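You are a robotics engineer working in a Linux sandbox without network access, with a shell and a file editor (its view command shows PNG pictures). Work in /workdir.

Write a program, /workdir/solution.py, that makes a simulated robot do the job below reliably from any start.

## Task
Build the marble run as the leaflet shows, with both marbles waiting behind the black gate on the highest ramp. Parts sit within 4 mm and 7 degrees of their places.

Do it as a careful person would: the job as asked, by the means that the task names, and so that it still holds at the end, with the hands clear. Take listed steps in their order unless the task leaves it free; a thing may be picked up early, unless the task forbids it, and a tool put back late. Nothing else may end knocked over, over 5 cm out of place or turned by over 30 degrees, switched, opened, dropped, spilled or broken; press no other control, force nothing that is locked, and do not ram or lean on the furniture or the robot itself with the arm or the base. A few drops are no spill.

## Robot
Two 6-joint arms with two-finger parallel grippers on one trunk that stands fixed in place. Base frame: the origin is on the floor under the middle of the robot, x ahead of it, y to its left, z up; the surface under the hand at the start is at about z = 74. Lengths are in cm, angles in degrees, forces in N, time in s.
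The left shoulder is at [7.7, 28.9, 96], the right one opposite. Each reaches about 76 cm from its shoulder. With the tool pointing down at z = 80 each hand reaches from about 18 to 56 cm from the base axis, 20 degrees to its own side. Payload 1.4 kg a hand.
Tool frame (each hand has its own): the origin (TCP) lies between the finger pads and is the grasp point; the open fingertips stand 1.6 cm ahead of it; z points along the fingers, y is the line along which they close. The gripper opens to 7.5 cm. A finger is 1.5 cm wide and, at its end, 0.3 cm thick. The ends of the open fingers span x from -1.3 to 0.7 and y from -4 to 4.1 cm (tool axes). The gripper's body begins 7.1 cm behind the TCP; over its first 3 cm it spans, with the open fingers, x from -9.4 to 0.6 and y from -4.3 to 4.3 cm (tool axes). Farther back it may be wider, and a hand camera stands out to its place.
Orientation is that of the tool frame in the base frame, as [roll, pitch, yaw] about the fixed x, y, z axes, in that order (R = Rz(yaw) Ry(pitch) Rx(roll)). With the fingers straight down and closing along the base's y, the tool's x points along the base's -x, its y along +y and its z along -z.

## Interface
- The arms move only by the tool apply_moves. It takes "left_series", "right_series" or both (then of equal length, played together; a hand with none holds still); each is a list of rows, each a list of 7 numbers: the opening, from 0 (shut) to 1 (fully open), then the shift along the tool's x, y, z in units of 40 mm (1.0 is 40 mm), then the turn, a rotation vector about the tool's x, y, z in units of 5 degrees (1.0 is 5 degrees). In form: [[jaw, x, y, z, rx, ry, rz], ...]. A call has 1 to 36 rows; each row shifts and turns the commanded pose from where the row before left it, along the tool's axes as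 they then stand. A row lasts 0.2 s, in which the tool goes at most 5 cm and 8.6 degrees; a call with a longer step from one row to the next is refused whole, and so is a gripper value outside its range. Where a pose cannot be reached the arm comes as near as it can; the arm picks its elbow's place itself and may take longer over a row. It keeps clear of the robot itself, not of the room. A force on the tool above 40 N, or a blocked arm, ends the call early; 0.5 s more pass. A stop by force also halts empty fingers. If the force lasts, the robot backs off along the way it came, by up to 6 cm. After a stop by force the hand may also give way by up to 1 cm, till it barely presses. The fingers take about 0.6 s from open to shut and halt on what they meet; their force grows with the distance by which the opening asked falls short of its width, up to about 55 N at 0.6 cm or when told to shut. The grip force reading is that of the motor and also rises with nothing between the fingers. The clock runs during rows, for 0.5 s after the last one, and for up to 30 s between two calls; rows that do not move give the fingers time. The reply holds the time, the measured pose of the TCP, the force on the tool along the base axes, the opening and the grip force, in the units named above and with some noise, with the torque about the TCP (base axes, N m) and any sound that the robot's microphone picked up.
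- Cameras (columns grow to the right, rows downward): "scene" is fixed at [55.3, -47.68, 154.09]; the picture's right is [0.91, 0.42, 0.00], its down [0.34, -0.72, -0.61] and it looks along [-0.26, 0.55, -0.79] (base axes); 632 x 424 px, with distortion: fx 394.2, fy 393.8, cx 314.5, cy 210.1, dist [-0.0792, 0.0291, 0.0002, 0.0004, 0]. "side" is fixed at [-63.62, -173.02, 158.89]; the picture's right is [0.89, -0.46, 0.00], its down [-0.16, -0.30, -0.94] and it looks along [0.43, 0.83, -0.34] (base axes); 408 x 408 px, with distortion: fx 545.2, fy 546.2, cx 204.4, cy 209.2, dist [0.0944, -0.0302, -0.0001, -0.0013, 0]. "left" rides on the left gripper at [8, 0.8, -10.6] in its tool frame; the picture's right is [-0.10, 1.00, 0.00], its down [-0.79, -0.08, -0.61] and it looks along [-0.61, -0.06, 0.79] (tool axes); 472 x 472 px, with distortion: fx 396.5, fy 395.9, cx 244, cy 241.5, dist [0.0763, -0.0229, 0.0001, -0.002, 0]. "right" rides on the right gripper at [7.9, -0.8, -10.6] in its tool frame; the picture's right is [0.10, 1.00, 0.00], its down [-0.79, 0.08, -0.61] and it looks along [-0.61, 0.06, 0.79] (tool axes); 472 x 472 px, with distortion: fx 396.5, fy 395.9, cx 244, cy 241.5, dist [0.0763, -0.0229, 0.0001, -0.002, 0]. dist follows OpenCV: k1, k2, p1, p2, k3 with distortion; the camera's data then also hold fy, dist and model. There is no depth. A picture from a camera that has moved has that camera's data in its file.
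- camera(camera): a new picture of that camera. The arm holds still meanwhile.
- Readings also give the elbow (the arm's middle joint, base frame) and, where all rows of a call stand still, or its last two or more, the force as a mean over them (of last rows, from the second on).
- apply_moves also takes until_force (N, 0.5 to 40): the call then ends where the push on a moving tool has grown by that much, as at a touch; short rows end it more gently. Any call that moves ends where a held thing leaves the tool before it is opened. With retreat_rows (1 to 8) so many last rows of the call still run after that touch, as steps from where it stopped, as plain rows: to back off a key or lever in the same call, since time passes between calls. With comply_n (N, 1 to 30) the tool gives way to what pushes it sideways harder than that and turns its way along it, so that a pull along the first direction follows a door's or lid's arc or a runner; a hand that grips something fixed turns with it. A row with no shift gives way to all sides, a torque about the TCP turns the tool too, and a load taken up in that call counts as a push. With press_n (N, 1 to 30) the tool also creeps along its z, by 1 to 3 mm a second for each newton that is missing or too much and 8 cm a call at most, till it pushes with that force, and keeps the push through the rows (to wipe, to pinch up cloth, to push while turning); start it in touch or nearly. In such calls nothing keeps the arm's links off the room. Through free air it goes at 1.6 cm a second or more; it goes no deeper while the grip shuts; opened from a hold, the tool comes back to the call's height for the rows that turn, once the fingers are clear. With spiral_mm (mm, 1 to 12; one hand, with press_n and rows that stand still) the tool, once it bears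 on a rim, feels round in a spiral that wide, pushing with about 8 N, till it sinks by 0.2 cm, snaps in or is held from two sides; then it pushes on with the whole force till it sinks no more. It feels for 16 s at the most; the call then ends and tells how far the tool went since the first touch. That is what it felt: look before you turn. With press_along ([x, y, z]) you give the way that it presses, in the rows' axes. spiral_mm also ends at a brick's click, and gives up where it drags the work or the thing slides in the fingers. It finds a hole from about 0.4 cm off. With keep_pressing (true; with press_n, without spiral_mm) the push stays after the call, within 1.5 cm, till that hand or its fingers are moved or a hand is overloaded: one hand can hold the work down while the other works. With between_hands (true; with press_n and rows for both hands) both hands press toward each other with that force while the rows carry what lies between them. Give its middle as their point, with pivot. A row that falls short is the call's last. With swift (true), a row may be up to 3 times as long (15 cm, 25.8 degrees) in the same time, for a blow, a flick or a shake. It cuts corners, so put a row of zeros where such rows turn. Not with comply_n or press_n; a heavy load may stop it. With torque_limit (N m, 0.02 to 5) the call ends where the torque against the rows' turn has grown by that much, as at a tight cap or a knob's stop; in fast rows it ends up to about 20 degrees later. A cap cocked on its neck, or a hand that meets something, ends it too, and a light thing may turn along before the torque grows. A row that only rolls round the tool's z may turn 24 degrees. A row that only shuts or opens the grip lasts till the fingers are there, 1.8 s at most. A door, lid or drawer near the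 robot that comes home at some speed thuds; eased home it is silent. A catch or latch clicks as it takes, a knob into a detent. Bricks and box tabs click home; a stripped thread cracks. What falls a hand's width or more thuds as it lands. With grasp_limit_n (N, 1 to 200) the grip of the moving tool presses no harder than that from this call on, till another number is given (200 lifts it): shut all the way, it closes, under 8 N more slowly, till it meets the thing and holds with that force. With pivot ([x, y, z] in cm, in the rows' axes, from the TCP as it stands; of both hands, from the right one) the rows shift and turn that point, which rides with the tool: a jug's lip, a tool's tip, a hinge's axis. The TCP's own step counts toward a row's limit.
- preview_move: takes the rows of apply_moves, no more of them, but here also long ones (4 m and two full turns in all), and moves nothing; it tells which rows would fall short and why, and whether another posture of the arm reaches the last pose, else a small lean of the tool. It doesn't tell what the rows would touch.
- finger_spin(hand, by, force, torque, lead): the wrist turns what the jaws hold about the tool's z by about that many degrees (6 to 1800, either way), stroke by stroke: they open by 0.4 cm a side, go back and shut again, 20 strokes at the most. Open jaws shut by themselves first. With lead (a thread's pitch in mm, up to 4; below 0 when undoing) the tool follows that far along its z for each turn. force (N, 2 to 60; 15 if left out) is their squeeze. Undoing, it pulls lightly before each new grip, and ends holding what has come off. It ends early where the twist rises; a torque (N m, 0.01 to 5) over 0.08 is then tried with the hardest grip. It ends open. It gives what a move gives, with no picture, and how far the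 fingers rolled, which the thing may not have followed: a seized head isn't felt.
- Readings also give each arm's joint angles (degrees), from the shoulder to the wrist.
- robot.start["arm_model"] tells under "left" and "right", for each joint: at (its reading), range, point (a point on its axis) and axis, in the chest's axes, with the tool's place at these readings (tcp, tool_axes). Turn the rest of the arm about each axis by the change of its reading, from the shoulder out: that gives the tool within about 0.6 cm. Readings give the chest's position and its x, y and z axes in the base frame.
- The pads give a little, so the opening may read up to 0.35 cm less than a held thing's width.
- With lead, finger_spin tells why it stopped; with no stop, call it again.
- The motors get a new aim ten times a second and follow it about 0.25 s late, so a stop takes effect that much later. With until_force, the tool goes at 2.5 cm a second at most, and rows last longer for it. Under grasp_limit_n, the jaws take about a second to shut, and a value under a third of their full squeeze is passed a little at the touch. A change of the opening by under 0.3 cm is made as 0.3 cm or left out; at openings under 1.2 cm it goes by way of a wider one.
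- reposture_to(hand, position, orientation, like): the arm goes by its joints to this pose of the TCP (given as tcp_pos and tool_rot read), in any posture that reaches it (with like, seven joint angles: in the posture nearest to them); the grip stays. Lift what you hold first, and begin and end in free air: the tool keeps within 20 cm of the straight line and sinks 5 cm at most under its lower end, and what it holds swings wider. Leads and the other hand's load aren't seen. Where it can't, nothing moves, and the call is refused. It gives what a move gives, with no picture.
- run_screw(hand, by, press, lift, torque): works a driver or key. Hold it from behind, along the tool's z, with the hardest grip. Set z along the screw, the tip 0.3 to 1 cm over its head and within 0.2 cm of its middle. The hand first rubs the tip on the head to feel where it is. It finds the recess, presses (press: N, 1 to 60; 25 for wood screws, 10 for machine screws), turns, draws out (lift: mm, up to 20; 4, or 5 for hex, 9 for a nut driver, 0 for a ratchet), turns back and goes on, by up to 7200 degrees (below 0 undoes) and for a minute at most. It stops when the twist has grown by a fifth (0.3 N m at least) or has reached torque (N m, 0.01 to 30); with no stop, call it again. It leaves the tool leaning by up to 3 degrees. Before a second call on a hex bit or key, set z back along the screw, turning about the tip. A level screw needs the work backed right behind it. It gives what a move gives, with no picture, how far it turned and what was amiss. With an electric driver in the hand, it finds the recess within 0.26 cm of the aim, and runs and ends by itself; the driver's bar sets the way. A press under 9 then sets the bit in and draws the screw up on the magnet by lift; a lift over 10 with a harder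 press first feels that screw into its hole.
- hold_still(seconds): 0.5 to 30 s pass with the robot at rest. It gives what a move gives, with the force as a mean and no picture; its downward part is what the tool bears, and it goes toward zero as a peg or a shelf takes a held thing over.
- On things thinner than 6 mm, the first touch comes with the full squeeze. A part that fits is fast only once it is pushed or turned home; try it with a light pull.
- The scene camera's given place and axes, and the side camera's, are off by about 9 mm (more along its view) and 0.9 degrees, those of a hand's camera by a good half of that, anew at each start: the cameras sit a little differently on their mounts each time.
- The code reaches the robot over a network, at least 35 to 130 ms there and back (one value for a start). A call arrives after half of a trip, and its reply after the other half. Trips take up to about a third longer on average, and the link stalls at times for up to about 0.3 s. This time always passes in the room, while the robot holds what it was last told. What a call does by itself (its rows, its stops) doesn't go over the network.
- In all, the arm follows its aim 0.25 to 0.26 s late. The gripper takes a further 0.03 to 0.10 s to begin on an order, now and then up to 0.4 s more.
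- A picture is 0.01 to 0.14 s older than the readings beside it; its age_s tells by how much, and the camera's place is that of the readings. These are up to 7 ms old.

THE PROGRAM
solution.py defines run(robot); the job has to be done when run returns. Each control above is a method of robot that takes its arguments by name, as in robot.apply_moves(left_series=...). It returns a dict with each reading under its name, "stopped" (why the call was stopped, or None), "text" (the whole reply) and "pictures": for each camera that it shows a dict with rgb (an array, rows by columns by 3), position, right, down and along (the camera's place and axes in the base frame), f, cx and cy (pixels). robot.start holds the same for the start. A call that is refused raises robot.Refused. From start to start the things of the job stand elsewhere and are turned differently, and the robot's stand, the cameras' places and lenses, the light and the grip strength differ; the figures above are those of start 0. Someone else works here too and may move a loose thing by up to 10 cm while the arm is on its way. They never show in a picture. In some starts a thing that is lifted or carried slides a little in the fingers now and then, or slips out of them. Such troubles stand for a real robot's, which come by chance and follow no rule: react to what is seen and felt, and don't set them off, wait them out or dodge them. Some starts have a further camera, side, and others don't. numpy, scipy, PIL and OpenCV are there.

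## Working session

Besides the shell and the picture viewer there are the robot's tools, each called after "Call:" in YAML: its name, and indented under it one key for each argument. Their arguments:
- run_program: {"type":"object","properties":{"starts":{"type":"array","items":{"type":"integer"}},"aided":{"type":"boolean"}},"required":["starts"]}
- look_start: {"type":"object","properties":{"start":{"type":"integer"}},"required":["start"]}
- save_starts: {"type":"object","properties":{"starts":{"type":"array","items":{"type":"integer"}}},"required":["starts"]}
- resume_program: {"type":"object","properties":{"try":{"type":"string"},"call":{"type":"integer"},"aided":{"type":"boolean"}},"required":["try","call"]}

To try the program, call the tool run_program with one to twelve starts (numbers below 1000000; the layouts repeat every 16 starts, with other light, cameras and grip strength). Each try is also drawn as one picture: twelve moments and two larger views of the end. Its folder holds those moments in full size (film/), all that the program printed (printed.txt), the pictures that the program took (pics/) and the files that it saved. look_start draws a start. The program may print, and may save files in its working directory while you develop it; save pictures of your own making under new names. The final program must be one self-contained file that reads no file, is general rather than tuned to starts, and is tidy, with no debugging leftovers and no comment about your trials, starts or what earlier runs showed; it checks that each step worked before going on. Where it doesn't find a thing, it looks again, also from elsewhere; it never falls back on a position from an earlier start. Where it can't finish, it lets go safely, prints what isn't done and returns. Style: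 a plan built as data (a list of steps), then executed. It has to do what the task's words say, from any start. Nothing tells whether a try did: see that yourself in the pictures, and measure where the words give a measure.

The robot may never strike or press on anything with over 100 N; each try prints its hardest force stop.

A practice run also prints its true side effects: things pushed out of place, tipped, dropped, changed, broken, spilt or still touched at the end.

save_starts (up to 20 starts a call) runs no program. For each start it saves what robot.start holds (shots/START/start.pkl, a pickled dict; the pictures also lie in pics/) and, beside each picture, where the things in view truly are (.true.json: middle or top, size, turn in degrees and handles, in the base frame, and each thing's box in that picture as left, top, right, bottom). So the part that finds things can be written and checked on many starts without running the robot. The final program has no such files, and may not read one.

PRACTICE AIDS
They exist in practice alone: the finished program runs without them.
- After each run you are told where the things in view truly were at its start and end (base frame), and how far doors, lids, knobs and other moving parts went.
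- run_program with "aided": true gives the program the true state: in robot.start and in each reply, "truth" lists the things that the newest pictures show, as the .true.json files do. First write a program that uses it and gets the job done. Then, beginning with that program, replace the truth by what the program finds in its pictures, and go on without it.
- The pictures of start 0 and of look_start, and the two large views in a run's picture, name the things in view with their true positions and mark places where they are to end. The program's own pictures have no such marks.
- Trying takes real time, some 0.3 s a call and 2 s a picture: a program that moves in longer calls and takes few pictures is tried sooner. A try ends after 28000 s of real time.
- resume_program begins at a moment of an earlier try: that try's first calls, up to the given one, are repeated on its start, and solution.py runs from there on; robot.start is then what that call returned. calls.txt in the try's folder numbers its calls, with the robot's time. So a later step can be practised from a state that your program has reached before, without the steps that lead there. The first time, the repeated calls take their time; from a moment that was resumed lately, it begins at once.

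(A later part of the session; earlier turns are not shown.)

```bash
cd /workdir && cat src/h_job.py | tail -c +29001
```

```text
 1, 3])
        for _ in range(10):
            self.sight()
            if (sinking and self.height < height
                    or self.arm.trim(self.goal(height), self.foot, near, 1.5, sinking)):
                break

    def press(self, lined_up, height):
        """Push on toward a height, with the hand over the seat as it was lined up."""
        tool = pose(self.offset) @ self.builder.seat(self.step) @ inverse(lined_up)
        self.arm.slide(raised(tool, self.arm.pose[2, 3] - tool[2, 3] + height - self.height), 0.35, free=False)
        self.arm.relax()
        self.sight()

    def enter(self):
        """Line the part up just over the mouth, sink it in by the shoulder alone, and press it home."""
        arm, mouth = self.arm, self.step.depth
        q, _ = arm.joints_for(self.goal(mouth))
        slope = arm.chain.slopes(q, apply(self.goal(mouth), self.foot))[:3, 1]
        q[1] += HOVER / slope[2]
        arm.slide(arm.tool(q), 0.6)
        self.line_up(mouth, True)
        lined_up = self.thing.local @ self.bias
        straight = np.linalg.norm(slope[:2] / slope[2]) < 0.15
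        arm.sink(self.foot, max(self.height - mouth + (0.9 if straight else 0.35), 0.1))
        if straight:
            self.sight()
        else:
            self.press(lined_up, mouth - 1.0)
        for beyond in (0.4, 0.9):
            if 0.2 < self.height < mouth - 0.25:
                self.press(lined_up, -beyond)

    def seek(self):
        """Try for the mouth, first where it seems to be, then on a spiral drawn out along the camera's view."""
        mouth = self.step.depth
        for nth in range(TRIES):
            if nth % 4 == 1 or not nth and (self.ray[2] > -0.6 or self.thing.edge_on):
                self.call_helper()
                self.sight()
            level = self.ray * (1, 1, 0)
            along, across = math.sqrt(max(nth - 1, 0) / TRIES) * np.array([math.cos(2.4 * nth), math.sin(2.4 * nth)])
            self.offset = along * (0.1 + 0.5 * level @ level) * unit(level) + across * 0.08 * unit(np.cross(EZ, level))
            self.enter()
            if self.height < min(0.35, mouth * (0.3 + 0.08 * nth)):
                return
            self.arm.slide(self.goal(mouth + 1.6), 0.6)
            self.sight()
        raise Trouble(f'the {self.thing.name} does not go in')

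    def insert(self):
        """Bring the part to where it is let go; after trouble, draw it straight up again."""
        try:
            if self.step.depth:
                self.seek()
            else:
                self.arm.slide(self.goal(0), 0.6)
                self.line_up(0, False)
        except Trouble:
            self.arm.retreat(raised, self.step.depth + 3)
            raise


def run(robot):
    builder = Builder(robot)
    try:
        builder.survey()
        builder.build()
        builder.checked -= {step.label for step in PLAN if step.part in ('cup', 'ramp', 'marble')}
        builder.build()
    except Trouble as trouble:
        print(f'Giving up: {trouble}')
    builder.finish()
```

```bash
cd /workdir && cat src/c_parts.py
```

```text
# ---------------------------------------------------------------- the parts (cm)

TABLE, BOARD, DECK = 74.0, 74.9, 76.6       # tops of the table, the parts boards and the base
POSTS = {'blue': 5.8, 'green': 9.4, 'yellow': 13.0, 'red': 16.6}
SOCKETS = {'blue': flat(6, -1, 0, 90), 'green': flat(-1, -6, 0, 0),     # x: the way its ramp runs
           'yellow': flat(-6, 1, 0, -90), 'red': flat(1, 6, 0, 180)}
RING = (6.0, 6.6)
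PEGS = [(0.6, y) for y in (-8.8, -2.4, 4.0, 10.4)]
HOLDERS = {'blue': (3.5, 5), 'green': (-4, 5), 'yellow': (3.5, 11), 'red': (-4, 11)}
LEANS = list(itertools.product((0, -9, 9), repeat=2))      # how a post can stand in its holder
HOMES = {'ramp': ('ramp board', [flat(*peg, 0.3, yaw) for peg in PEGS for yaw in (0, 180)]),
         'gate': ('post board', [flat(4.5, -2.5, 0)]),
         **{colour + ' post': ('post board', [swung(flat(*holder, POSTS[colour] / 2), (0, 0, 0, *lean, 0),
                                                    (*holder, 0.7)) for lean in LEANS])
            for colour, holder in HOLDERS.items()}}
SOCKET_DEPTH, COLLAR_DEPTH, SLOT, MARBLE = 2.0, 2.1, 2.84, 1.25
FALL = math.tan(math.radians(8))
TROUGH = np.array([[1, 0, 0, 0], [0, 1, 0, 0], [-FALL, 0, 1, 2.43], [0, 0, 0, 1]])

PAD = (0, 0, 0.6)                           # the middle of the grip, in the tool's frame
CAMERA, GAZE = (8, 0, -10.6), (-0.61, 0, 0.79)      # the hand's camera and the way it looks
Grasp = collections.namedtuple('Grasp', 'tool width opening cost')
TRICKY = 3.0                                # the cost of grasps that are a last resort


def finger_rings(opening, side):
    """A finger's sections from its end back to the palm, in the tool's frame."""
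    sections = [(1.55, -0.55, 0.27), (-1.2, -3.0, 0.75), (-4.0, -5.5, 1.9), (-6.6, -9.4, 2.5)]
    return np.array([[(x, side * (opening / 2 + y), z)
                      for x, y in ((0.58, 0), (0.58, thick), (back, 0.3), (back, 0))]
                     for z, back, thick in sections])


@functools.lru_cache(None)
def gripper(opening):
    """The hand's body at an opening, and dots all over it."""
    body = Shape()
    body.solids = [block((-9.4, 0.6), (-4.5, 4.5), (-10.1, -6.6)),
                   block((-8.6, -0.2), (-4.2, 4.2), (-14, -10.1)),
                   block((-0.2, 8), (-1.2, 1.2), (-12.6, -11.2)),
                   block((6.8, 9.4), (-2, 2), (-12.2, -9.4))]
    dots = []
    for solid in body.solids:
        sides = zip(solid.corners.min(0), solid.corners.max(0))
        grid = np.array(list(itertools.product(*(np.linspace(a, b, math.ceil((b - a) / 2.2) + 1)
                                                 for a, b in sides))))
        dots += list(grid[solid.distance(grid) > -0.01])
    for side in (-1, 1):
        rings = finger_rings(opening, side)
        for low, high, rows in zip(rings, rings[1:], (5, 3, 3)):
            body.solids.append(Solid(np.r_[low, high]))
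            for inner, outer, outer_back, inner_back in np.linspace(low, high, rows + 1):
                count = math.ceil((inner[0] - inner_back[0]) / 1.5) + 1
                dots += [*np.linspace(inner, inner_back, count), *np.linspace(outer, outer_back, count)]
    return body, np.unique(np.round(dots, 3), axis=0)


def hand_dots(opening):
    """Dots all over the hand, and a margin for each that grows away from the fingertips."""
    dots = gripper(round(opening, 1))[1]
    return dots, 0.7 * ramp_up(-dots[:, 2], 1, 8)


def hand_shape(opening, own):
    """What of a hand can hide things from a camera: from its own, the palm and fingers alone."""
    shape, solids = Shape(), gripper(round(opening, 1))[0].solids
    shape.solids = solids[:1] + solids[4:] if own else solids
    return shape


def finger_edges(opening):
    """The outline of the two fingers as their own hand's camera sees it."""
    edges = Shape(step=0.2)
    outer = np.array([(0.57, 0.27, 1.3), (0.585, 0.74, -1.2), (0.595, 1.9, -4.0)])
    outer[0, 1] = 0.305
    inner = np.array([(-0.64, 0, 1.4), (-1.775, 0, 0.14), (-5.5, 0.25, -4.0)])
    end = np.array([(0.57, 0.03, 1.51), (0.57, 0.24, 1.51)])
    for side in (-1, 1):
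        for line, out in ((outer, side * EY), (inner, -side * EY), (end, EZ)):
            line = (line + (0, opening / 2, 0)) * (1, side, 1)
            for a, b in zip(line, line[1:]):
                for point in edges.along(a, b):
                    edges.add_samples([point, unit(b - a), out, out], Shape.OUTER, '')
    return edges


def grasps(point, across, way, leans, width, gap=1.3, depth=0.6, cost=0.0):
    """Grasps that close across a point, coming in along a way that leans about the closing line."""
    for side, lean in itertools.product((1, -1), leans):
        y, z = side * across, turn(across * lean) @ way
        tool = pose(point, np.c_[np.cross(y, z), y, z]) @ pose((0.15, 0, -depth))
        yield Grasp(tool, width, min(width + gap, 7.5), cost + min(abs(lean), 90) / 150)


class Kind:
    """What a sort of part looks like, how it can lie and how it can be held."""

    def __init__(self, shape, solids=None, turns=(0,), flips=(), holds=(), weight_at=None, step=0.5,
                 force=45, lift=4.5):
        self.shape, self.solids, self.step = shape, solids or shape.solids, step
        self.force, self.lift = force, lift     # the grip's force; how far it is lifted straight up
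        self.hider = shape
        corners = np.concatenate([solid.corners for solid in self.solids])
        self.corners, self.box = corners, block(*zip(corners.min(0), corners.max(0)))
        self.hull, self.middle, self.radius = Solid(corners), self.box.middle, self.box.radius
        edges = [np.linspace(a, b, math.ceil(np.linalg.norm(b - a) / 1.5) + 1)
                 for solid in self.solids for a, b, _, _ in solid.edges()]
        dots = np.concatenate(edges)
        self.dots = dots[np.unique(np.round(dots / 0.7), axis=0, return_index=True)[1]]
        self.same = np.array([pose(axes=turn(EZ * yaw) @ turn(flip))
                              for flip in (0 * EX, *flips) for yaw in turns])
        self.period = 360 / len(turns)
        self.grasps = sorted(filter(self.takes, holds), key=lambda grasp: grasp.cost)
        self.rests = self.resting(self.middle if weight_at is None else np.array(weight_at))

    def distance(self, points, radii=0):
        """Distance of points, or balls, from the part; from its box where that is far enough."""
        out = self.box.distance(points)
        near = out - radii < 4
        if near.any():
            out[near] = np.min([solid.distance(points[near]) for solid in self.solids], axis=0)
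        return out - radii

    def takes(self, grasp):
        """Whether the hand fits round the part, open and shut."""
        _, shut = gripper(grasp.width + 0.1)
        palm = shut[shut[:, 2] < -6]
        return (self.distance(apply(grasp.tool, shut)).min() > 0.02
                and self.distance(apply(grasp.tool, palm)).min() > 0.6)

    def resting(self, centre):
        """The poses in which the part can lie on a level surface, upright first."""
        hull, downs, rests = self.hull, [], []
        for k in np.argsort(hull.normals[:, 2]):
            normal, offset = hull.normals[k], hull.offsets[k]
            foot = centre - (centre @ normal + offset + 0.01) * normal
            known = any((self.same[:, :3, :3] @ normal @ down > 0.97).any() for down in downs)
            if hull.distance(foot) < -0.005 and not known:
                downs.append(normal)
                axes = Rotation.align_vectors([-EZ], [normal])[0].as_matrix()
                rests.append(pose((0, 0, -offset), axes))
        return rests

    def yaws(self, rest):
        """The turns about the vertical at which the part, lying so, looks different."""
        if not len(self.shape.rows):
            return [0]
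        alike = sum((rest @ same @ inverse(rest))[2, 2] > 0.99 for same in self.same)
        span = np.hypot(*(apply(rest, self.corners) - apply(rest, self.middle))[:, :2].T).max()
        count = 1 if alike > 8 else math.ceil(2 * np.pi / alike * span / self.step / 1.3)
        return np.arange(count) * 360 / alike / count

    def up(self, place):
        """The direction that would be straight up in the nearest of the part's resting poses."""
        ups = np.array([(place @ same @ inverse(rest))[:3, 2] for rest in self.rests for same in self.same])
        return ups[ups[:, 2].argmax()] if len(self.shape.rows) else EZ

    def leans(self, place):
        return self.up(place)[2] < 0.99

    def levelled(self, place):
        """The pose set straight, if it is close to one in which the part can lie."""
        tilt = np.degrees(np.cross(self.up(place), EZ)) * (not self.leans(place))
        return swung(place, np.r_[0, 0, 0, tilt], apply(place, self.middle))


def make_base():
    shape = Shape([block((-10, 10), (-10, 10), (-2.3, 0))], 'wood', 0.5)
    shape.solids, shape.step = [block((-10, 10), (-10, 10), (-2.3, -0.08))], 0.35
    for colour, socket in SOCKETS.items():
        for half, z, up, out, tint in ((1.5, 0.1, 1, 1, colour), (1.5, 0, -1, 1, colour), (1.09, 0.1, 1, -1, '')):
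            shape.add_square(half, z, up, out, Shape.FAINT, tint, socket[:2, 3])
    shape.step = 0.6
    for radius, out in ((3.3, 1), (3.0, -1)):
        shape.add_circle(radius, 0.42, 1, out, Shape.OUTER, 'white', RING)
    return Kind(shape, [block((-10, 10), (-10, 10), (TABLE - DECK, 0))], step=0.7)


def make_board(length, fittings):
    shape = Shape([block((-8, 8), (-length / 2, length / 2), (-0.9, 0))], 'wood', 0.6)
    shape.add([block((x - a, x + a), (y - b, y + b), (0, height))
               for x, y, a, b, height in fittings], '')
    kind = Kind(shape, step=0.8)
    kind.hider = Shape()
    kind.hider.solids = shape.solids[1:]
    return kind


def make_leaflet():
    sheet = block((-21, 21), (0, 0.2), (0, 29.7), pose(axes=turn((-26.8, 0, 0))))
    return Kind(Shape([sheet], 'white', 1.2), step=1.5,
                solids=[sheet, Solid(np.r_[sheet.corners, [(-15, 19.3, 0), (15, 19.3, 0)]])])


def make_post(colour):
    half = POSTS[colour] / 2
    holds = [*grasps((0, 0, half - 1.3), EY, -EZ, range(-100, 101, 10), 2.0, gap=1.6),
             *grasps((0, 0, max(half - 4.5, 0)), EY, -EZ, range(-120, 121, 15), 2.0, gap=1.6, cost=1.0)]
    # The hand's camera is to see the post's foot, and not from above, where its tilt does not show.
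    feet = np.array([apply(inverse(grasp.tool), -half * EZ) for grasp in holds])
    aside = np.array([np.hypot(*apply(grasp.tool, CAMERA)[:2]) for grasp in holds])
    blind = 1.9 * ramp_up(aside, 5.5, 2.5) + 2.3 * ramp_up(unit(feet - CAMERA) @ GAZE, 0.89, 0.84)
    holds = [grasp._replace(cost=grasp.cost + cost) for grasp, cost in zip(holds, blind)]
    return Kind(Shape([block((-0.992, 0.992), (-0.992, 0.992), (-half, half))], colour, 0.2, 0.115),
                turns=(0, 90, 180, 270), flips=[180 * EX], holds=holds, step=0.4)


def make_ramp():
    high, low = -6.9, 5.7
    collar = np.array(list(itertools.product((-1.46, 1.46), (-1.46, 1.46), (0.0, 1.0))))
    collar[:, 2] *= TROUGH[2, 3] - FALL * collar[:, 0]
    solids = [block((high, low), (-1.9, 1.9), (0, 0.31), TROUGH),
              block((high, low), (1.6, 1.9), (0, 1.6), TROUGH),
              block((high, low), (-1.9, -1.6), (0, 1.6), TROUGH),
              block((high, high + 4.3), (-1.9, -1.6), (0, 3.1), TROUGH),
              block((high, high + 0.3), (-1.9, 1.9), (0, 1.6), TROUGH), Solid(collar)]
    ribs = [block((SLOT + 0.25 * a, SLOT + 0.45 * a), (1.36 * b, 1.6 * b), (0.31, 1.58), TROUGH)
            for a in (-1, 1) for b in (-1, 1)]
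    holds = []
    for x, cost in ((0, 0), (-1.6, 0.4), (1.6, 0.5), (-4.8, 1.2), (4.4, 1.4)):
        holds += grasps(apply(TROUGH, (x, 0, 0.8)), EY, -EZ, range(-170, 181, 10), 3.8, cost=cost)
        holds += grasps(apply(TROUGH, (x, 0, 0.4)), EY, -EZ, range(120, 241, 20), 3.8, depth=0.8, cost=cost + 0.5)
    for side in (-1, 1):
        holds += grasps((0, 0, 1.0), EX, side * EY, range(-90, 91, 15), 2.92, cost=2.0)
    for y in (-0.5, 0.5):
        holds += grasps(apply(TROUGH, (high + 0.15, y, 1.35)), EX, -EZ, range(-45, 46, 15), 0.3,
                        gap=2.0, depth=0.95, cost=TRICKY)
    holds += grasps((0, 0, 0.8), EY, EZ, range(-75, 76, 15), 2.92, cost=2.0)
    return Kind(Shape(solids + ribs), solids, holds=holds, weight_at=(-0.8, 0, 2.9))


def make_cup():
    shape = Round(2.95, 2.8, 'orange', 0.3)
    for radius, z, up, out in ((2.95, 2.8, 1, 1), (2.65, 2.8, 1, -1), (2.95, 0, -1, 1)):
        shape.add_circle(radius, z, up, out, Shape.OUTER, 'orange')
    holds = [*grasps((0, 0, 1.7), EY, -EZ, range(-60, 61, 15), 5.9, gap=1.6),
             *grasps((0, 0, 1.1), EY, -EZ, range(120, 241, 30), 5.9, gap=1.6)]
    return Kind(shape, turns=range(0, 360, 15), holds=holds, force=18)


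def make_gate():
    solids = [block((-0.2, 0.2), (-1.55, 1.55), (0, 2.3)), block((-0.2, 0.2), (-1.2, 1.2), (2.3, 3.7))]
    holds = [grasp for lean in range(-70, 71, 10)       # by the tab, with the fingers clear of the shoulders
             for grasp in grasps((0, 0, 3.35 + abs(lean) / 220), EY, -EZ, [lean], 2.4, gap=1.6, depth=1.05)]
    holds += [*grasps((0, 0, 3.0), EX, -EZ, range(-70, 71, 10), 0.4, gap=1.8, cost=2.0),
              *grasps((0, 0, 0.8), EY, -EZ, range(-170, 181, 20), 3.1, depth=1.2, cost=1.0),
              *grasps((0, 0, 0.8), EX, -EZ, range(90, 271, 30), 0.4, gap=1.8, cost=1.0)]
    kind = Kind(Shape(solids, 'black', 0.15, 0.1), turns=(0, 180), holds=holds, step=0.3)
    kind.rests.sort(key=lambda rest: -abs(rest[2, 0]))      # out of its holder it lies flat
    return kind


def make_marble():
    holds = [next(grasps((0, 0, 0), EY, -EZ, [0], 2.5, gap=1.6, depth=0.9))]
    for roll, lean in itertools.product(range(-28, 29, 7), (0, 7.5)):
        axes = turn(lean * EZ) @ turn(roll * EX)
        holds += [next(grasps((0, 0, 0), axes @ EY, axes @ -EZ, [lean], 2.5, gap=0.9, depth=1.35, cost=TRICKY))]
    shape = Round(0.98 * MARBLE, 0, 'teal', 0.15)       # its very rim mirrors the surroundings
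    kind = Kind(shape, turns=range(0, 360, 15), holds=holds, step=0.4,
                flips=[lean * EY for lean in range(-60, 61, 15) if lean], force=15, lift=0)
    kind.rests = [pose((0, 0, MARBLE))]
    return kind


def make_kinds():
    holders = [(x, y, 1.5, 1.5, 1.4) for x, y in HOLDERS.values()]
    holders += [(4.5, -2.5, 0.67, 2.03, 0.9), (2.5, -9.8, 0.8, 0.8, 0.3), (-4.5, -9.8, 0.8, 0.8, 0.3)]
    pegs = [(x, y, 1.0, 1.0, 2.3) for x, y in PEGS]
    return {'base': make_base(), 'leaflet': make_leaflet(),
            'post board': make_board(28, holders), 'ramp board': make_board(27, pegs),
            'cup': make_cup(), 'ramp': make_ramp(), 'gate': make_gate(), 'marble': make_marble(),
            **{colour + ' post': make_post(colour) for colour in POSTS}}
```

```bash
cd /workdir && cat src/g_plan.py && cat replay.py | head -120
```

```text
# ---------------------------------------------------------------- planning

LOOK_BACK = 7.0             # how far before a grasp the hand stops to look
LIFT = 4.5                  # how far a part is first moved from where it stood
MEETING = ((22, -12, 99), (38, 12, 113))        # where one hand may pass a part to the other
HAND_OVER = 3.0             # what that costs, against grasps that are awkward or tight
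# turn: which symmetry of the part is meant; away: the way by which the open hand comes and goes.
Hold = collections.namedtuple('Hold', 'arm grasp turn cost away', defaults=[backed])
Site = collections.namedtuple('Site', 'pose rise watch')        # watch: the point to keep in sight
PARKS = [np.array([*angles, 75, 90, 0.0]) for angles in (
    (-42, -38, 87), (-30, -35, 85), (5, -35, 85), (-15, -10, 65), (5, -10, 65))]


class Planner:
    """Chooses postures and paths that keep clear of everything known."""

    def __init__(self, world):
        self.world = world
        self.random = np.random.default_rng(0)
        self.failed = collections.Counter()
        self.slack = 0.0            # how much of the usual room round a grasp is done without

    def way(self, arm, goal, caution=1.0):
        """Legs of a joint path to a posture, each with its pace; None if there is none."""
        load = [dot for thing in self.world.carried(arm) for dot in apply(thing.local, thing.kind.dots)]
        margin, opening = caution * (3.0 if arm.calibrated else 5.0), arm.width if load else arm.opening

        def clear(qs):
            return self.world.clearance(arm, qs, opening, (), load, self.world.other(arm).q)

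        ends = np.array([arm.q, goal])
        at_ends, places = clear(ends), arm.tool(ends)[:, :3, 3]

        def leg(a, b):
            path = np.linspace(a, b, int(arm.lengths(np.linspace(a, b, 6)).sum() / 1.5) + 2)
            tcp = arm.tool(path)[:, :3, 3]
            if arm.chain.room(path).min() < min(2, arm.chain.room(ends).min() - 0.1):
                return None
            away = np.linalg.norm(tcp[:, None] - places, axis=2)
            need = np.minimum(at_ends, 0.7 * caution * at_ends) - 0.2 + 0.15 * caution * away
            need = np.minimum(need.min(axis=1), margin)
            if (clear(path[::4]) < need[::4]).any():
                return None
            gaps = clear(path)
            pace = np.clip(0.6 * ndimage.minimum_filter1d(gaps, 5), 0.9, 3.6)
            return (path, pace[1:]) if (gaps >= need).all() else None

        legs = {}
        for vias in itertools.islice(self.detours(arm, *ends), 120):
            stops = [tuple(q) for q in (arm.q, *vias, goal)]
            for pair in zip(stops, stops[1:]):
                if pair not in legs:
                    legs[pair] = leg(*pair)
                if legs[pair] is None:
                    break
            else:
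                return [legs[pair] for pair in zip(stops, stops[1:])]
        return None

    def detours(self, arm, start, goal):
        """Lists of postures to pass through, the plainest first."""
        def higher(q):
            tool = arm.tool(q)
            straight, room = arm.joints_for(np.array([raised(tool, 6), backed(tool, 6), raised(tool, 13)]))
            return [*straight[room > 3], *(q - np.eye(6)[1] * lift for lift in (12, 25, 40))]

        yield []
        firsts, lasts = higher(start), higher(goal)
        for via in lasts + firsts + PARKS:
            yield [via]
        yield from sorted(itertools.product(firsts, lasts), key=lambda two: np.abs(two[0] - start).sum()
                          + np.abs(two[1] - goal).sum())
        yield from itertools.product(firsts[:1], PARKS, lasts[:1])
        while True:
            first, last = (vias[self.random.integers(len(vias))] for vias in (firsts, lasts))
            middle = (first + last) / 2 + self.random.normal(size=6) * (20, 15, 15, 15, 20, 25)
            yield [first, middle - np.eye(6)[1] * 10, last][self.random.integers(2):]

    def viewpoints(self, arm, point, distances, margin, slopes=(15, 30, 45)):
        """Postures from which the hand's camera looks down at a point, the steepest first."""
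        eyes = []
        for slope, distance, side, roll in itertools.product(
                slopes, distances, range(0, 360, 30), range(-60, 61, 30)):
            axes = turn(EZ * side) @ turn(EY * (180 - slope)) @ turn(EZ * (roll + 90))
            eyes.append(pose(point - distance * axes[:, 2], axes @ turn(-13 * EX)))
        qs, room = arm.joints_for(np.array(eyes) @ inverse(arm.mount))
        qs = qs[(room > 5) & (np.abs(qs[:, 4] - 90) < 45)]
        return qs[self.world.clearance(arm, qs, 7.5) > margin] if len(qs) else qs

    def side_views(self, arm, thing, foot, ray):
        """Postures, the best first, from which an arm sees across a ray what the other one holds."""
        world, other = self.world, thing.carrier
        qs = self.viewpoints(arm, foot, (20, 26, 32), 3.0, (15, 30, 45, 60, 72))
        if not len(qs):
            return qs
        eyes = (arm.tool(qs) @ arm.mount)[:, :3, 3]
        along = np.abs(unit(foot - eyes) @ ray)
        hidden = sum(world.screened(eyes, point, [thing], [other]) for point in (foot, thing.centre)) / 2
        costs = along ** 2 + 1.5 * hidden + np.linalg.norm(foot - eyes, axis=1) / 60 + (eyes - foot)[:, 2] / 100
        usable = (along < 0.8) & (hidden < 0.7) & (world.clearance(arm, qs, 7.5, partner=other.q) > 4)
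        return qs[usable][np.argsort(costs[usable])]

    def park(self, arm, eye):
        """The resting posture that hides the least of the table from the scene camera."""
        table = np.array(list(itertools.product(range(20, 66, 5), range(-45, 46, 5), [TABLE + 3])))
        rays = unit(table - eye)

        def hidden(q):
            tool = arm.tool(q)
            to = np.r_[arm.balls(q), apply(tool, [(-3, 0, -8), (-1, 0, -2)])] - eye
            return (((to ** 2).sum(axis=1) - (rays @ to.T) ** 2) < 6 ** 2).any(axis=1).sum()

        return min(PARKS, key=lambda q: hidden(q) + 0.1 * q[0])

    @staticmethod
    def awkward(arm, qs, room):
        """A cost for postures near a limit, with a bent wrist, or with the camera looking level."""
        tools = arm.tool(qs)
        tilt = np.degrees(np.arccos(np.clip(-tools[..., 2, 2], -1, 1)))
        gaze = (tools @ arm.mount)[..., 2, 2]
        return (np.maximum(9 - room, 0) / 5 + np.abs(qs[..., 4] - 90) / 150 + np.abs(qs[..., 5]) / 500
                + tilt / 100 + 2 * np.maximum(gaze + 0.6, 0))

    def holds(self, arm, thing, grasps, site):
        """The best way, for each grasp, in which an arm can take a part from a site or leave it there."""
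        best, (place, rise, watch) = {}, site
        jaws = {(grasp.width, grasp.opening) for grasp in grasps}
        for away, (width, opening) in itertools.product((withdrawn, raised, eased), jaws):
            pairs = [(i, same) for i, grasp in enumerate(grasps) for same in thing.kind.same
                     if grasp.opening == opening and i not in best]
            if not pairs:
                continue
            tools = place @ np.array([same @ grasps[i].tool for i, same in pairs])
            qs, room = arm.joints_for(np.stack([tools, away(tools, 3), away(tools, LOOK_BACK),
                                                raised(tools, rise / 2), raised(tools, rise)], axis=1))
            room = room.min(axis=1)
            able = np.flatnonzero((room > 2.5) & ((tools[:, 2, 2] < -0.7) | (away is withdrawn)))
            if len(able):
                able = able[self.world.clearance(arm, qs[able, 0], opening, [thing]) > 0.2 - self.slack]
            if not len(able):
                continue
            gaps = self.world.clearance(arm, qs[able].reshape(-1, 6), opening, [thing])
            gaps = (gaps.reshape(-1, 5) - (0, 0.1, 0.3, 0.1, 0.2)).min(axis=1)
            for narrow in (width, (width + opening) / 2):
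                gaps = np.minimum(gaps, self.world.clearance(arm, qs[able, 0], narrow, [thing]))
            costs = self.awkward(arm, qs[able, 0], room[able]) + 2 * np.maximum(1.2 - gaps, 0)
            costs += 1.5 * self.world.screened((tools[able] @ arm.mount)[:, :3, 3], watch, [thing])
            costs += [self.failed[self.key(arm, tool)] for tool in tools[able]]
            for cost, gap_left, k in sorted(zip(costs, gaps, able)):
                i, same = pairs[k]
                if (gap_left > 0.2 - self.slack and i not in best
                        and (not self.world.daring or arm.allowed(qs[k, 2::-1], opening))):
                    best[i] = Hold(arm, grasps[i], same, cost, away)
        return best

    def opening(self, arm, grasp, thing, path):
        """The widest opening that leaves the fingers as much room outside as toward the part."""
        def room(opening):
            return self.world.clearance(arm, path, opening, [thing], (), self.world.other(arm).q).min()

        least = room(grasp.opening) - 0.05
        for opening in np.minimum(grasp.opening + np.array([2.0, 1.4, 0.8, 0.4]), 7.5):
            if room(opening) > min(least, (opening - grasp.width) / 2 - 0.2):
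                return opening
        return grasp.opening

    def resting_site(self, thing):
        """A free place between the fixtures where a held part can be laid down, and the hand's way off.

        If the part cannot be laid as it rests by itself, it is let go just over the ground as it hangs.
        """
        world, arm, kind = self.world, thing.carrier, thing.kind
        grasp, (base,) = arm.grasp._replace(tool=inverse(thing.local)), world.named('base')
        hanging = pose(axes=turn(180 * EX)) @ thing.local
        hanging = raised(hanging, max(-apply(hanging, kind.corners)[:, 2].min(), 2))
        spots = sorted(itertools.product(base.centre[0] + np.arange(-3, 13, 5), range(-40, 41, 5)),
                       key=lambda spot: np.linalg.norm(spot - thing.centre[:2]))
        for rests, room in ((kind.rests, 3.0), (kind.rests, 1.2), ([hanging], 1.2)):
            for spot, rest, yaw in itertools.product(spots, rests, range(0, 360, 45)):
                place = flat(*spot, world.ground(np.r_[spot, 0])[1] + 0.3, yaw) @ rest
                level = {world.ground(corner) for corner in apply(place, kind.box.corners)}
                dots = apply(raised(place, room), kind.dots)[None]
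                if (len(level) == 1 and (base, DECK) not in level
                        and world.distances(dots, np.zeros(1), [thing]) > room):
                    hold = self.holds(arm, thing, [grasp], Site(place, LIFT, place[:3, 3])).get(0)
                    if hold:
                        return place @ hold.turn, hold.away
        raise Trouble(f'no place to lay the {thing.name} down')

    @staticmethod
    def key(arm, tool):
        """Grasps that come from about the same side count as one when they fail."""
        return arm.name, *np.rint(tool[:3, :2].ravel() * 1.5), *np.rint(tool[:3, 3] / 8)

    @functools.lru_cache(None)
    def offers(self, arm):
        """Postures in which an arm can hold a part out to the other, and to which it then backs off."""
        tools = np.tile(np.eye(4), (12000, 1, 1))
        tools[:, :3, :3] = Rotation.random(len(tools), self.random).as_matrix()
        tools[:, :3, 3] = self.random.uniform(*MEETING, (len(tools), 3))
        qs, room = arm.joints_for(np.stack([tools, backed(tools, LOOK_BACK)], axis=1))
        return qs[(room.min(axis=1) > 6) & (tools[:, 2, 2] < 0.2)][:600]

    @staticmethod
    def backdrop(arm, tools):
        """A cost for tool poses whose camera sees what is held against anything but the table."""
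        eyes = (tools @ arm.mount)[:, :3, 3]
        rays = unit(tools[:, :3, 3] - eyes)
        spots = eyes + rays * (eyes[:, 2:] - TABLE) / np.maximum(-rays[:, 2:], 0.05)
        return ramp_up(np.abs(spots[:, :2] - (47, 0)) - (17, 32), 0, 12).max(axis=1)

    def hand_overs(self, giver, grasp, thing, wanted):
        """Those of the wanted grasps by which the other hand can take over: index, hold, postures."""
        taker, kind = self.world.other(giver), thing.kind
        offers, dark = self.offers(giver), 4 if thing.name == 'gate' else 0.5
        tools, body = giver.tool(offers[:, 0]), hand_shape(grasp.opening, False)
        strain = self.awkward(giver, offers[:, 0], giver.chain.room(offers[:, 0]))
        strain += dark * self.backdrop(giver, tools)
        for i, same in itertools.product(wanted, kind.same[::len(kind.same) // 40 + 1]):
            second = kind.grasps[i]
            across = inverse(grasp.tool) @ same @ second.tool
            dots, radii = hand_dots(second.opening)
            dots = apply(np.array([across, backed(across, 3), pose((0, 0, 3)) @ across]), dots)
            gap_left = np.inf
            for solid in body.solids[::-1]:
                gap_left = min(gap_left, (solid.distance(dots) - radii).min())
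                if gap_left < 0.4:
                    break
            else:
                takes = tools @ across
                qs, room = taker.joints_for(np.stack([takes, backed(takes, LOOK_BACK)], axis=1))
                room = room.min(axis=1)
                costs = strain + self.awkward(taker, qs[:, 0], room) + 2 * dark * self.backdrop(taker, takes)
                order = [k for k in np.argsort(costs + 99 * (room < 7))[:12] if room[k] > 7]
                costs[order] += [4 * self.failed[self.key(taker, takes[k])] for k in order]
                order.sort(key=lambda k: costs[k])
                if order:
                    eye = (backed(across, 4) @ taker.mount)[:3, 3]
                    beyond = eye + 2 * (apply(inverse(grasp.tool), kind.dots) - eye)
                    cost = (costs[order[0]] / 4 + HAND_OVER + max(1.5 - gap_left, 0)
                            + dark * body.hides(eye, beyond).mean())
                    yield i, Hold(taker, second, same, cost), list(zip(offers[order], qs[order]))

    def meeting(self, first, hold, thing, postures):
        """The first of the giver's postures at which both arms keep clear of all else."""
        clearance, load = self.world.clearance, apply(inverse(first.grasp.tool), thing.kind.dots)
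        for (offer, retreat), reaches in postures:
            apart = np.linalg.norm(hold.arm.balls(reaches)[:, :, None] - first.arm.balls(offer), axis=3)
            if ((apart - BALL_RADII - BALL_RADII[:, None]).min() > 2
                    and clearance(first.arm, offer[None], first.grasp.opening, [thing], load) > 3
                    and clearance(first.arm, retreat[None], 7.5, [thing]) > 1.5
                    and clearance(hold.arm, reaches, hold.grasp.opening, [thing]).min() > 3
                    and clearance(hold.arm, reaches[1:], hold.grasp.opening, [thing], partner=offer) > 1):
                return offer
        return None

    def choose(self, things, seat):
        """The first of some parts that can be brought to a seat, and how; with less room if need be."""
        for (self.slack, self.world.daring), thing in itertools.product(((0, 0), (0.4, 0), (0.4, 1.3)), things):
            actions = self.route(thing, seat)
            if actions:
                return thing, actions
        return None, None

    def route(self, thing, seat):
        """The cheapest actions that bring a part to its seat: (verb, hold, the giver's posture)."""
        queue, count = [], itertools.count()
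        usable = [grasp for grasp in thing.kind.grasps if self.slack or grasp.cost < TRICKY]
        ends = {arm: self.holds(arm, thing, usable, seat) for arm in self.world.arms}
        least = {arm: min((end.cost + end.grasp.cost for end in found.values()), default=np.inf)
                 for arm, found in ends.items()}

        def push(estimate, *entry):
            if estimate < np.inf:
                heapq.heappush(queue, (estimate, next(count), *entry))

        def reached(cost, hold, end, actions):
            if end:
                push(cost + end.cost + end.grasp.cost, 'done', cost, end, [*actions, ('put', end, None)], None)
            push(cost + HAND_OVER + 0.5 + least[self.world.other(hold.arm)], 'once', cost, hold, actions, None)
            if len(actions) < 2:
                push(cost + 2 * HAND_OVER + 3 + least[hold.arm], 'twice', cost, hold, actions, None)

        if thing.carrier in self.world.arms:
            arm = thing.carrier
            grasp = arm.grasp._replace(tool=inverse(thing.local))
            reached(0, Hold(arm, grasp, None, 0), self.holds(arm, thing, [grasp], seat).get(0), [])
        else:
            site = Site(thing.pose, thing.kind.lift, thing.centre)
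            for arm in self.world.arms:
                for i, hold in self.holds(arm, thing, usable, site).items():
                    reached(hold.cost + 0.5 * hold.grasp.cost, hold, ends[arm].get(i), [('take', hold, None)])
        effort, passed = 0, set()
        while queue and effort < 30000:
            _, _, verb, cost, hold, actions, extra = heapq.heappop(queue)
            other = self.world.other(hold.arm)
            if verb == 'done':
                return actions
            if verb == 'pass':
                first, i, postures = extra
                offer = None if (hold.arm, i) in passed else self.meeting(first, hold, thing, postures)
                if offer is not None:
                    passed.add((hold.arm, i))
                    reached(cost, hold, ends[hold.arm].get(i), [*actions, ('pass', hold, offer)])
            else:
                wanted = ends[other] if verb == 'once' else range(len(usable))
                effort += len(wanted)
                for i, second, postures in self.hand_overs(hold.arm, hold.grasp, thing, wanted):
                    end = ends[other].get(i)
                    rest = end.cost + end.grasp.cost if end else HAND_OVER + least[hold.arm]
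                    push(cost + second.cost + rest, 'pass', cost + second.cost, second, actions, (hold, i, postures))
        return None
from dev import *
load('a_geom','b_vision','c_parts','d_chain','e_arm','f_world','g_plan','h_job')
class Fake:
    class Refused(Exception): pass
    def __init__(s,start): s.start=start
    def reposture_to(s,**k): raise s.Refused
def dump(run): return pickle.load(open(sorted(glob.glob(f'/workdir/runs/{run}*'))[0]+'/dev.pkl','rb'))
def restore(b,S):
    w=b.world; w.things=[Thing(t['name'],w.kinds[t['name']],t['local']) for t in S['things']]
    for t,d in zip(w.things,S['things']):
        c=d['carrier']; vars(t).update(d); t.carrier=None if c is None else w.things[c] if isinstance(c,int) else w.arms[c=='left']
    for a,d in zip(w.arms,S['arms']): vars(a).update(d); a.grasp=a.grasp and Grasp(*a.grasp)
    for k,v in S.get('woods',{}).items(): w.woods[k and w.arms[k=='left']]=v
    b.checked=set(S.get('checked',S['built']))
    b.built={k:w.things[i] for k,i in S['built'].items()}
def state(run,k=-1,pic=None):
    """builder at k-th work() (or at picture pic, with that picture)"""
    D=dump(run) if isinstance(run,str) else run; b=Builder(Fake(D['start']))
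    if pic is None: restore(b,D['states'][k]); return b
    S=D['shots'][pic]; restore(b,S['state']); d=dict(S['data']); d['rgb']=cv2.imdecode(d['rgb'],1)
    b.world.robot.camera=lambda camera: {'pictures':{camera:d}}
    return b,b.world.look(S['arm'] and b.world.arms[S['arm']=='left'])
def nearest(w,arm,q,opening,load=(),skip=()):
    """what is closest, for one posture"""
    balls,(dots,radii)=arm.balls(q[None]),hand_dots(opening); dots=apply(arm.tool(q[None]),np.r_[dots,np.reshape(load,(-1,3))]); radii=np.r_[radii,np.zeros(len(load))]; out=[]
    for t in w.things:
        if t.carrier is not arm and t not in skip:
            o=[x for x in w.things if x is not t]; out+=[(round(w.distances(dots,radii,o)[0],1),t.name+' hand'),(round(w.distances(balls,BALL_RADII,o)[0],1),t.name+' arm')]
    out.append((round(float((dots[0,:,2]-radii).min()-TABLE),1),'table'))
    out.append((round(min((s.distance(np.r_[dots[0],balls[0]])-np.r_[radii,BALL_RADII]-.5).min() for s in STAND),1),'stand'))
    return [(float(a),b) for a,b in sorted(out)[:3]], round(float(w.clearance(arm,q[None],opening,skip,load,w.other(arm).q)[0]),1)
def why(b,arm,thing,site,top=4):
    w=b.world; place,rise,watch=site; rows=[]
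    for away in (withdrawn,raised):
      for i,g in enumerate(thing.kind.grasps):
        tools=place@np.array([s@g.tool for s in thing.kind.same])
        qs,room=arm.joints_for(np.stack([tools,away(tools,3),away(tools,LOOK_BACK),raised(tools,rise/2),raised(tools,rise)],axis=1))
        for k in range(len(tools)):
            if room[k].min()>-3:
                gaps=w.clearance(arm,qs[k],g.opening,[thing])
                rows.append((min(gaps.min()-0.2,(room[k].min()-2.5)/3),away.__name__,i,g.width,tools[k][:3,2].round(2),room[k].round(1),gaps.round(1),qs[k][gaps.argmin()],g.opening))
    rows.sort(key=lambda r:-r[0])
    for r in rows[:top]: print('    ',arm.name,*r[1:-2],nearest(w,arm,r[-2],r[-1],skip=[thing])[0][:2])
def site_of(b,step):
    seat=b.seat(step); return Site(seat, step.depth + 3, apply(seat, step.foot) + (step.depth + 0.3) * EZ)
def at_call(D,call): return state(D,k=max(i for i,s in enumerate(D['states']) if s['call']==call))
```

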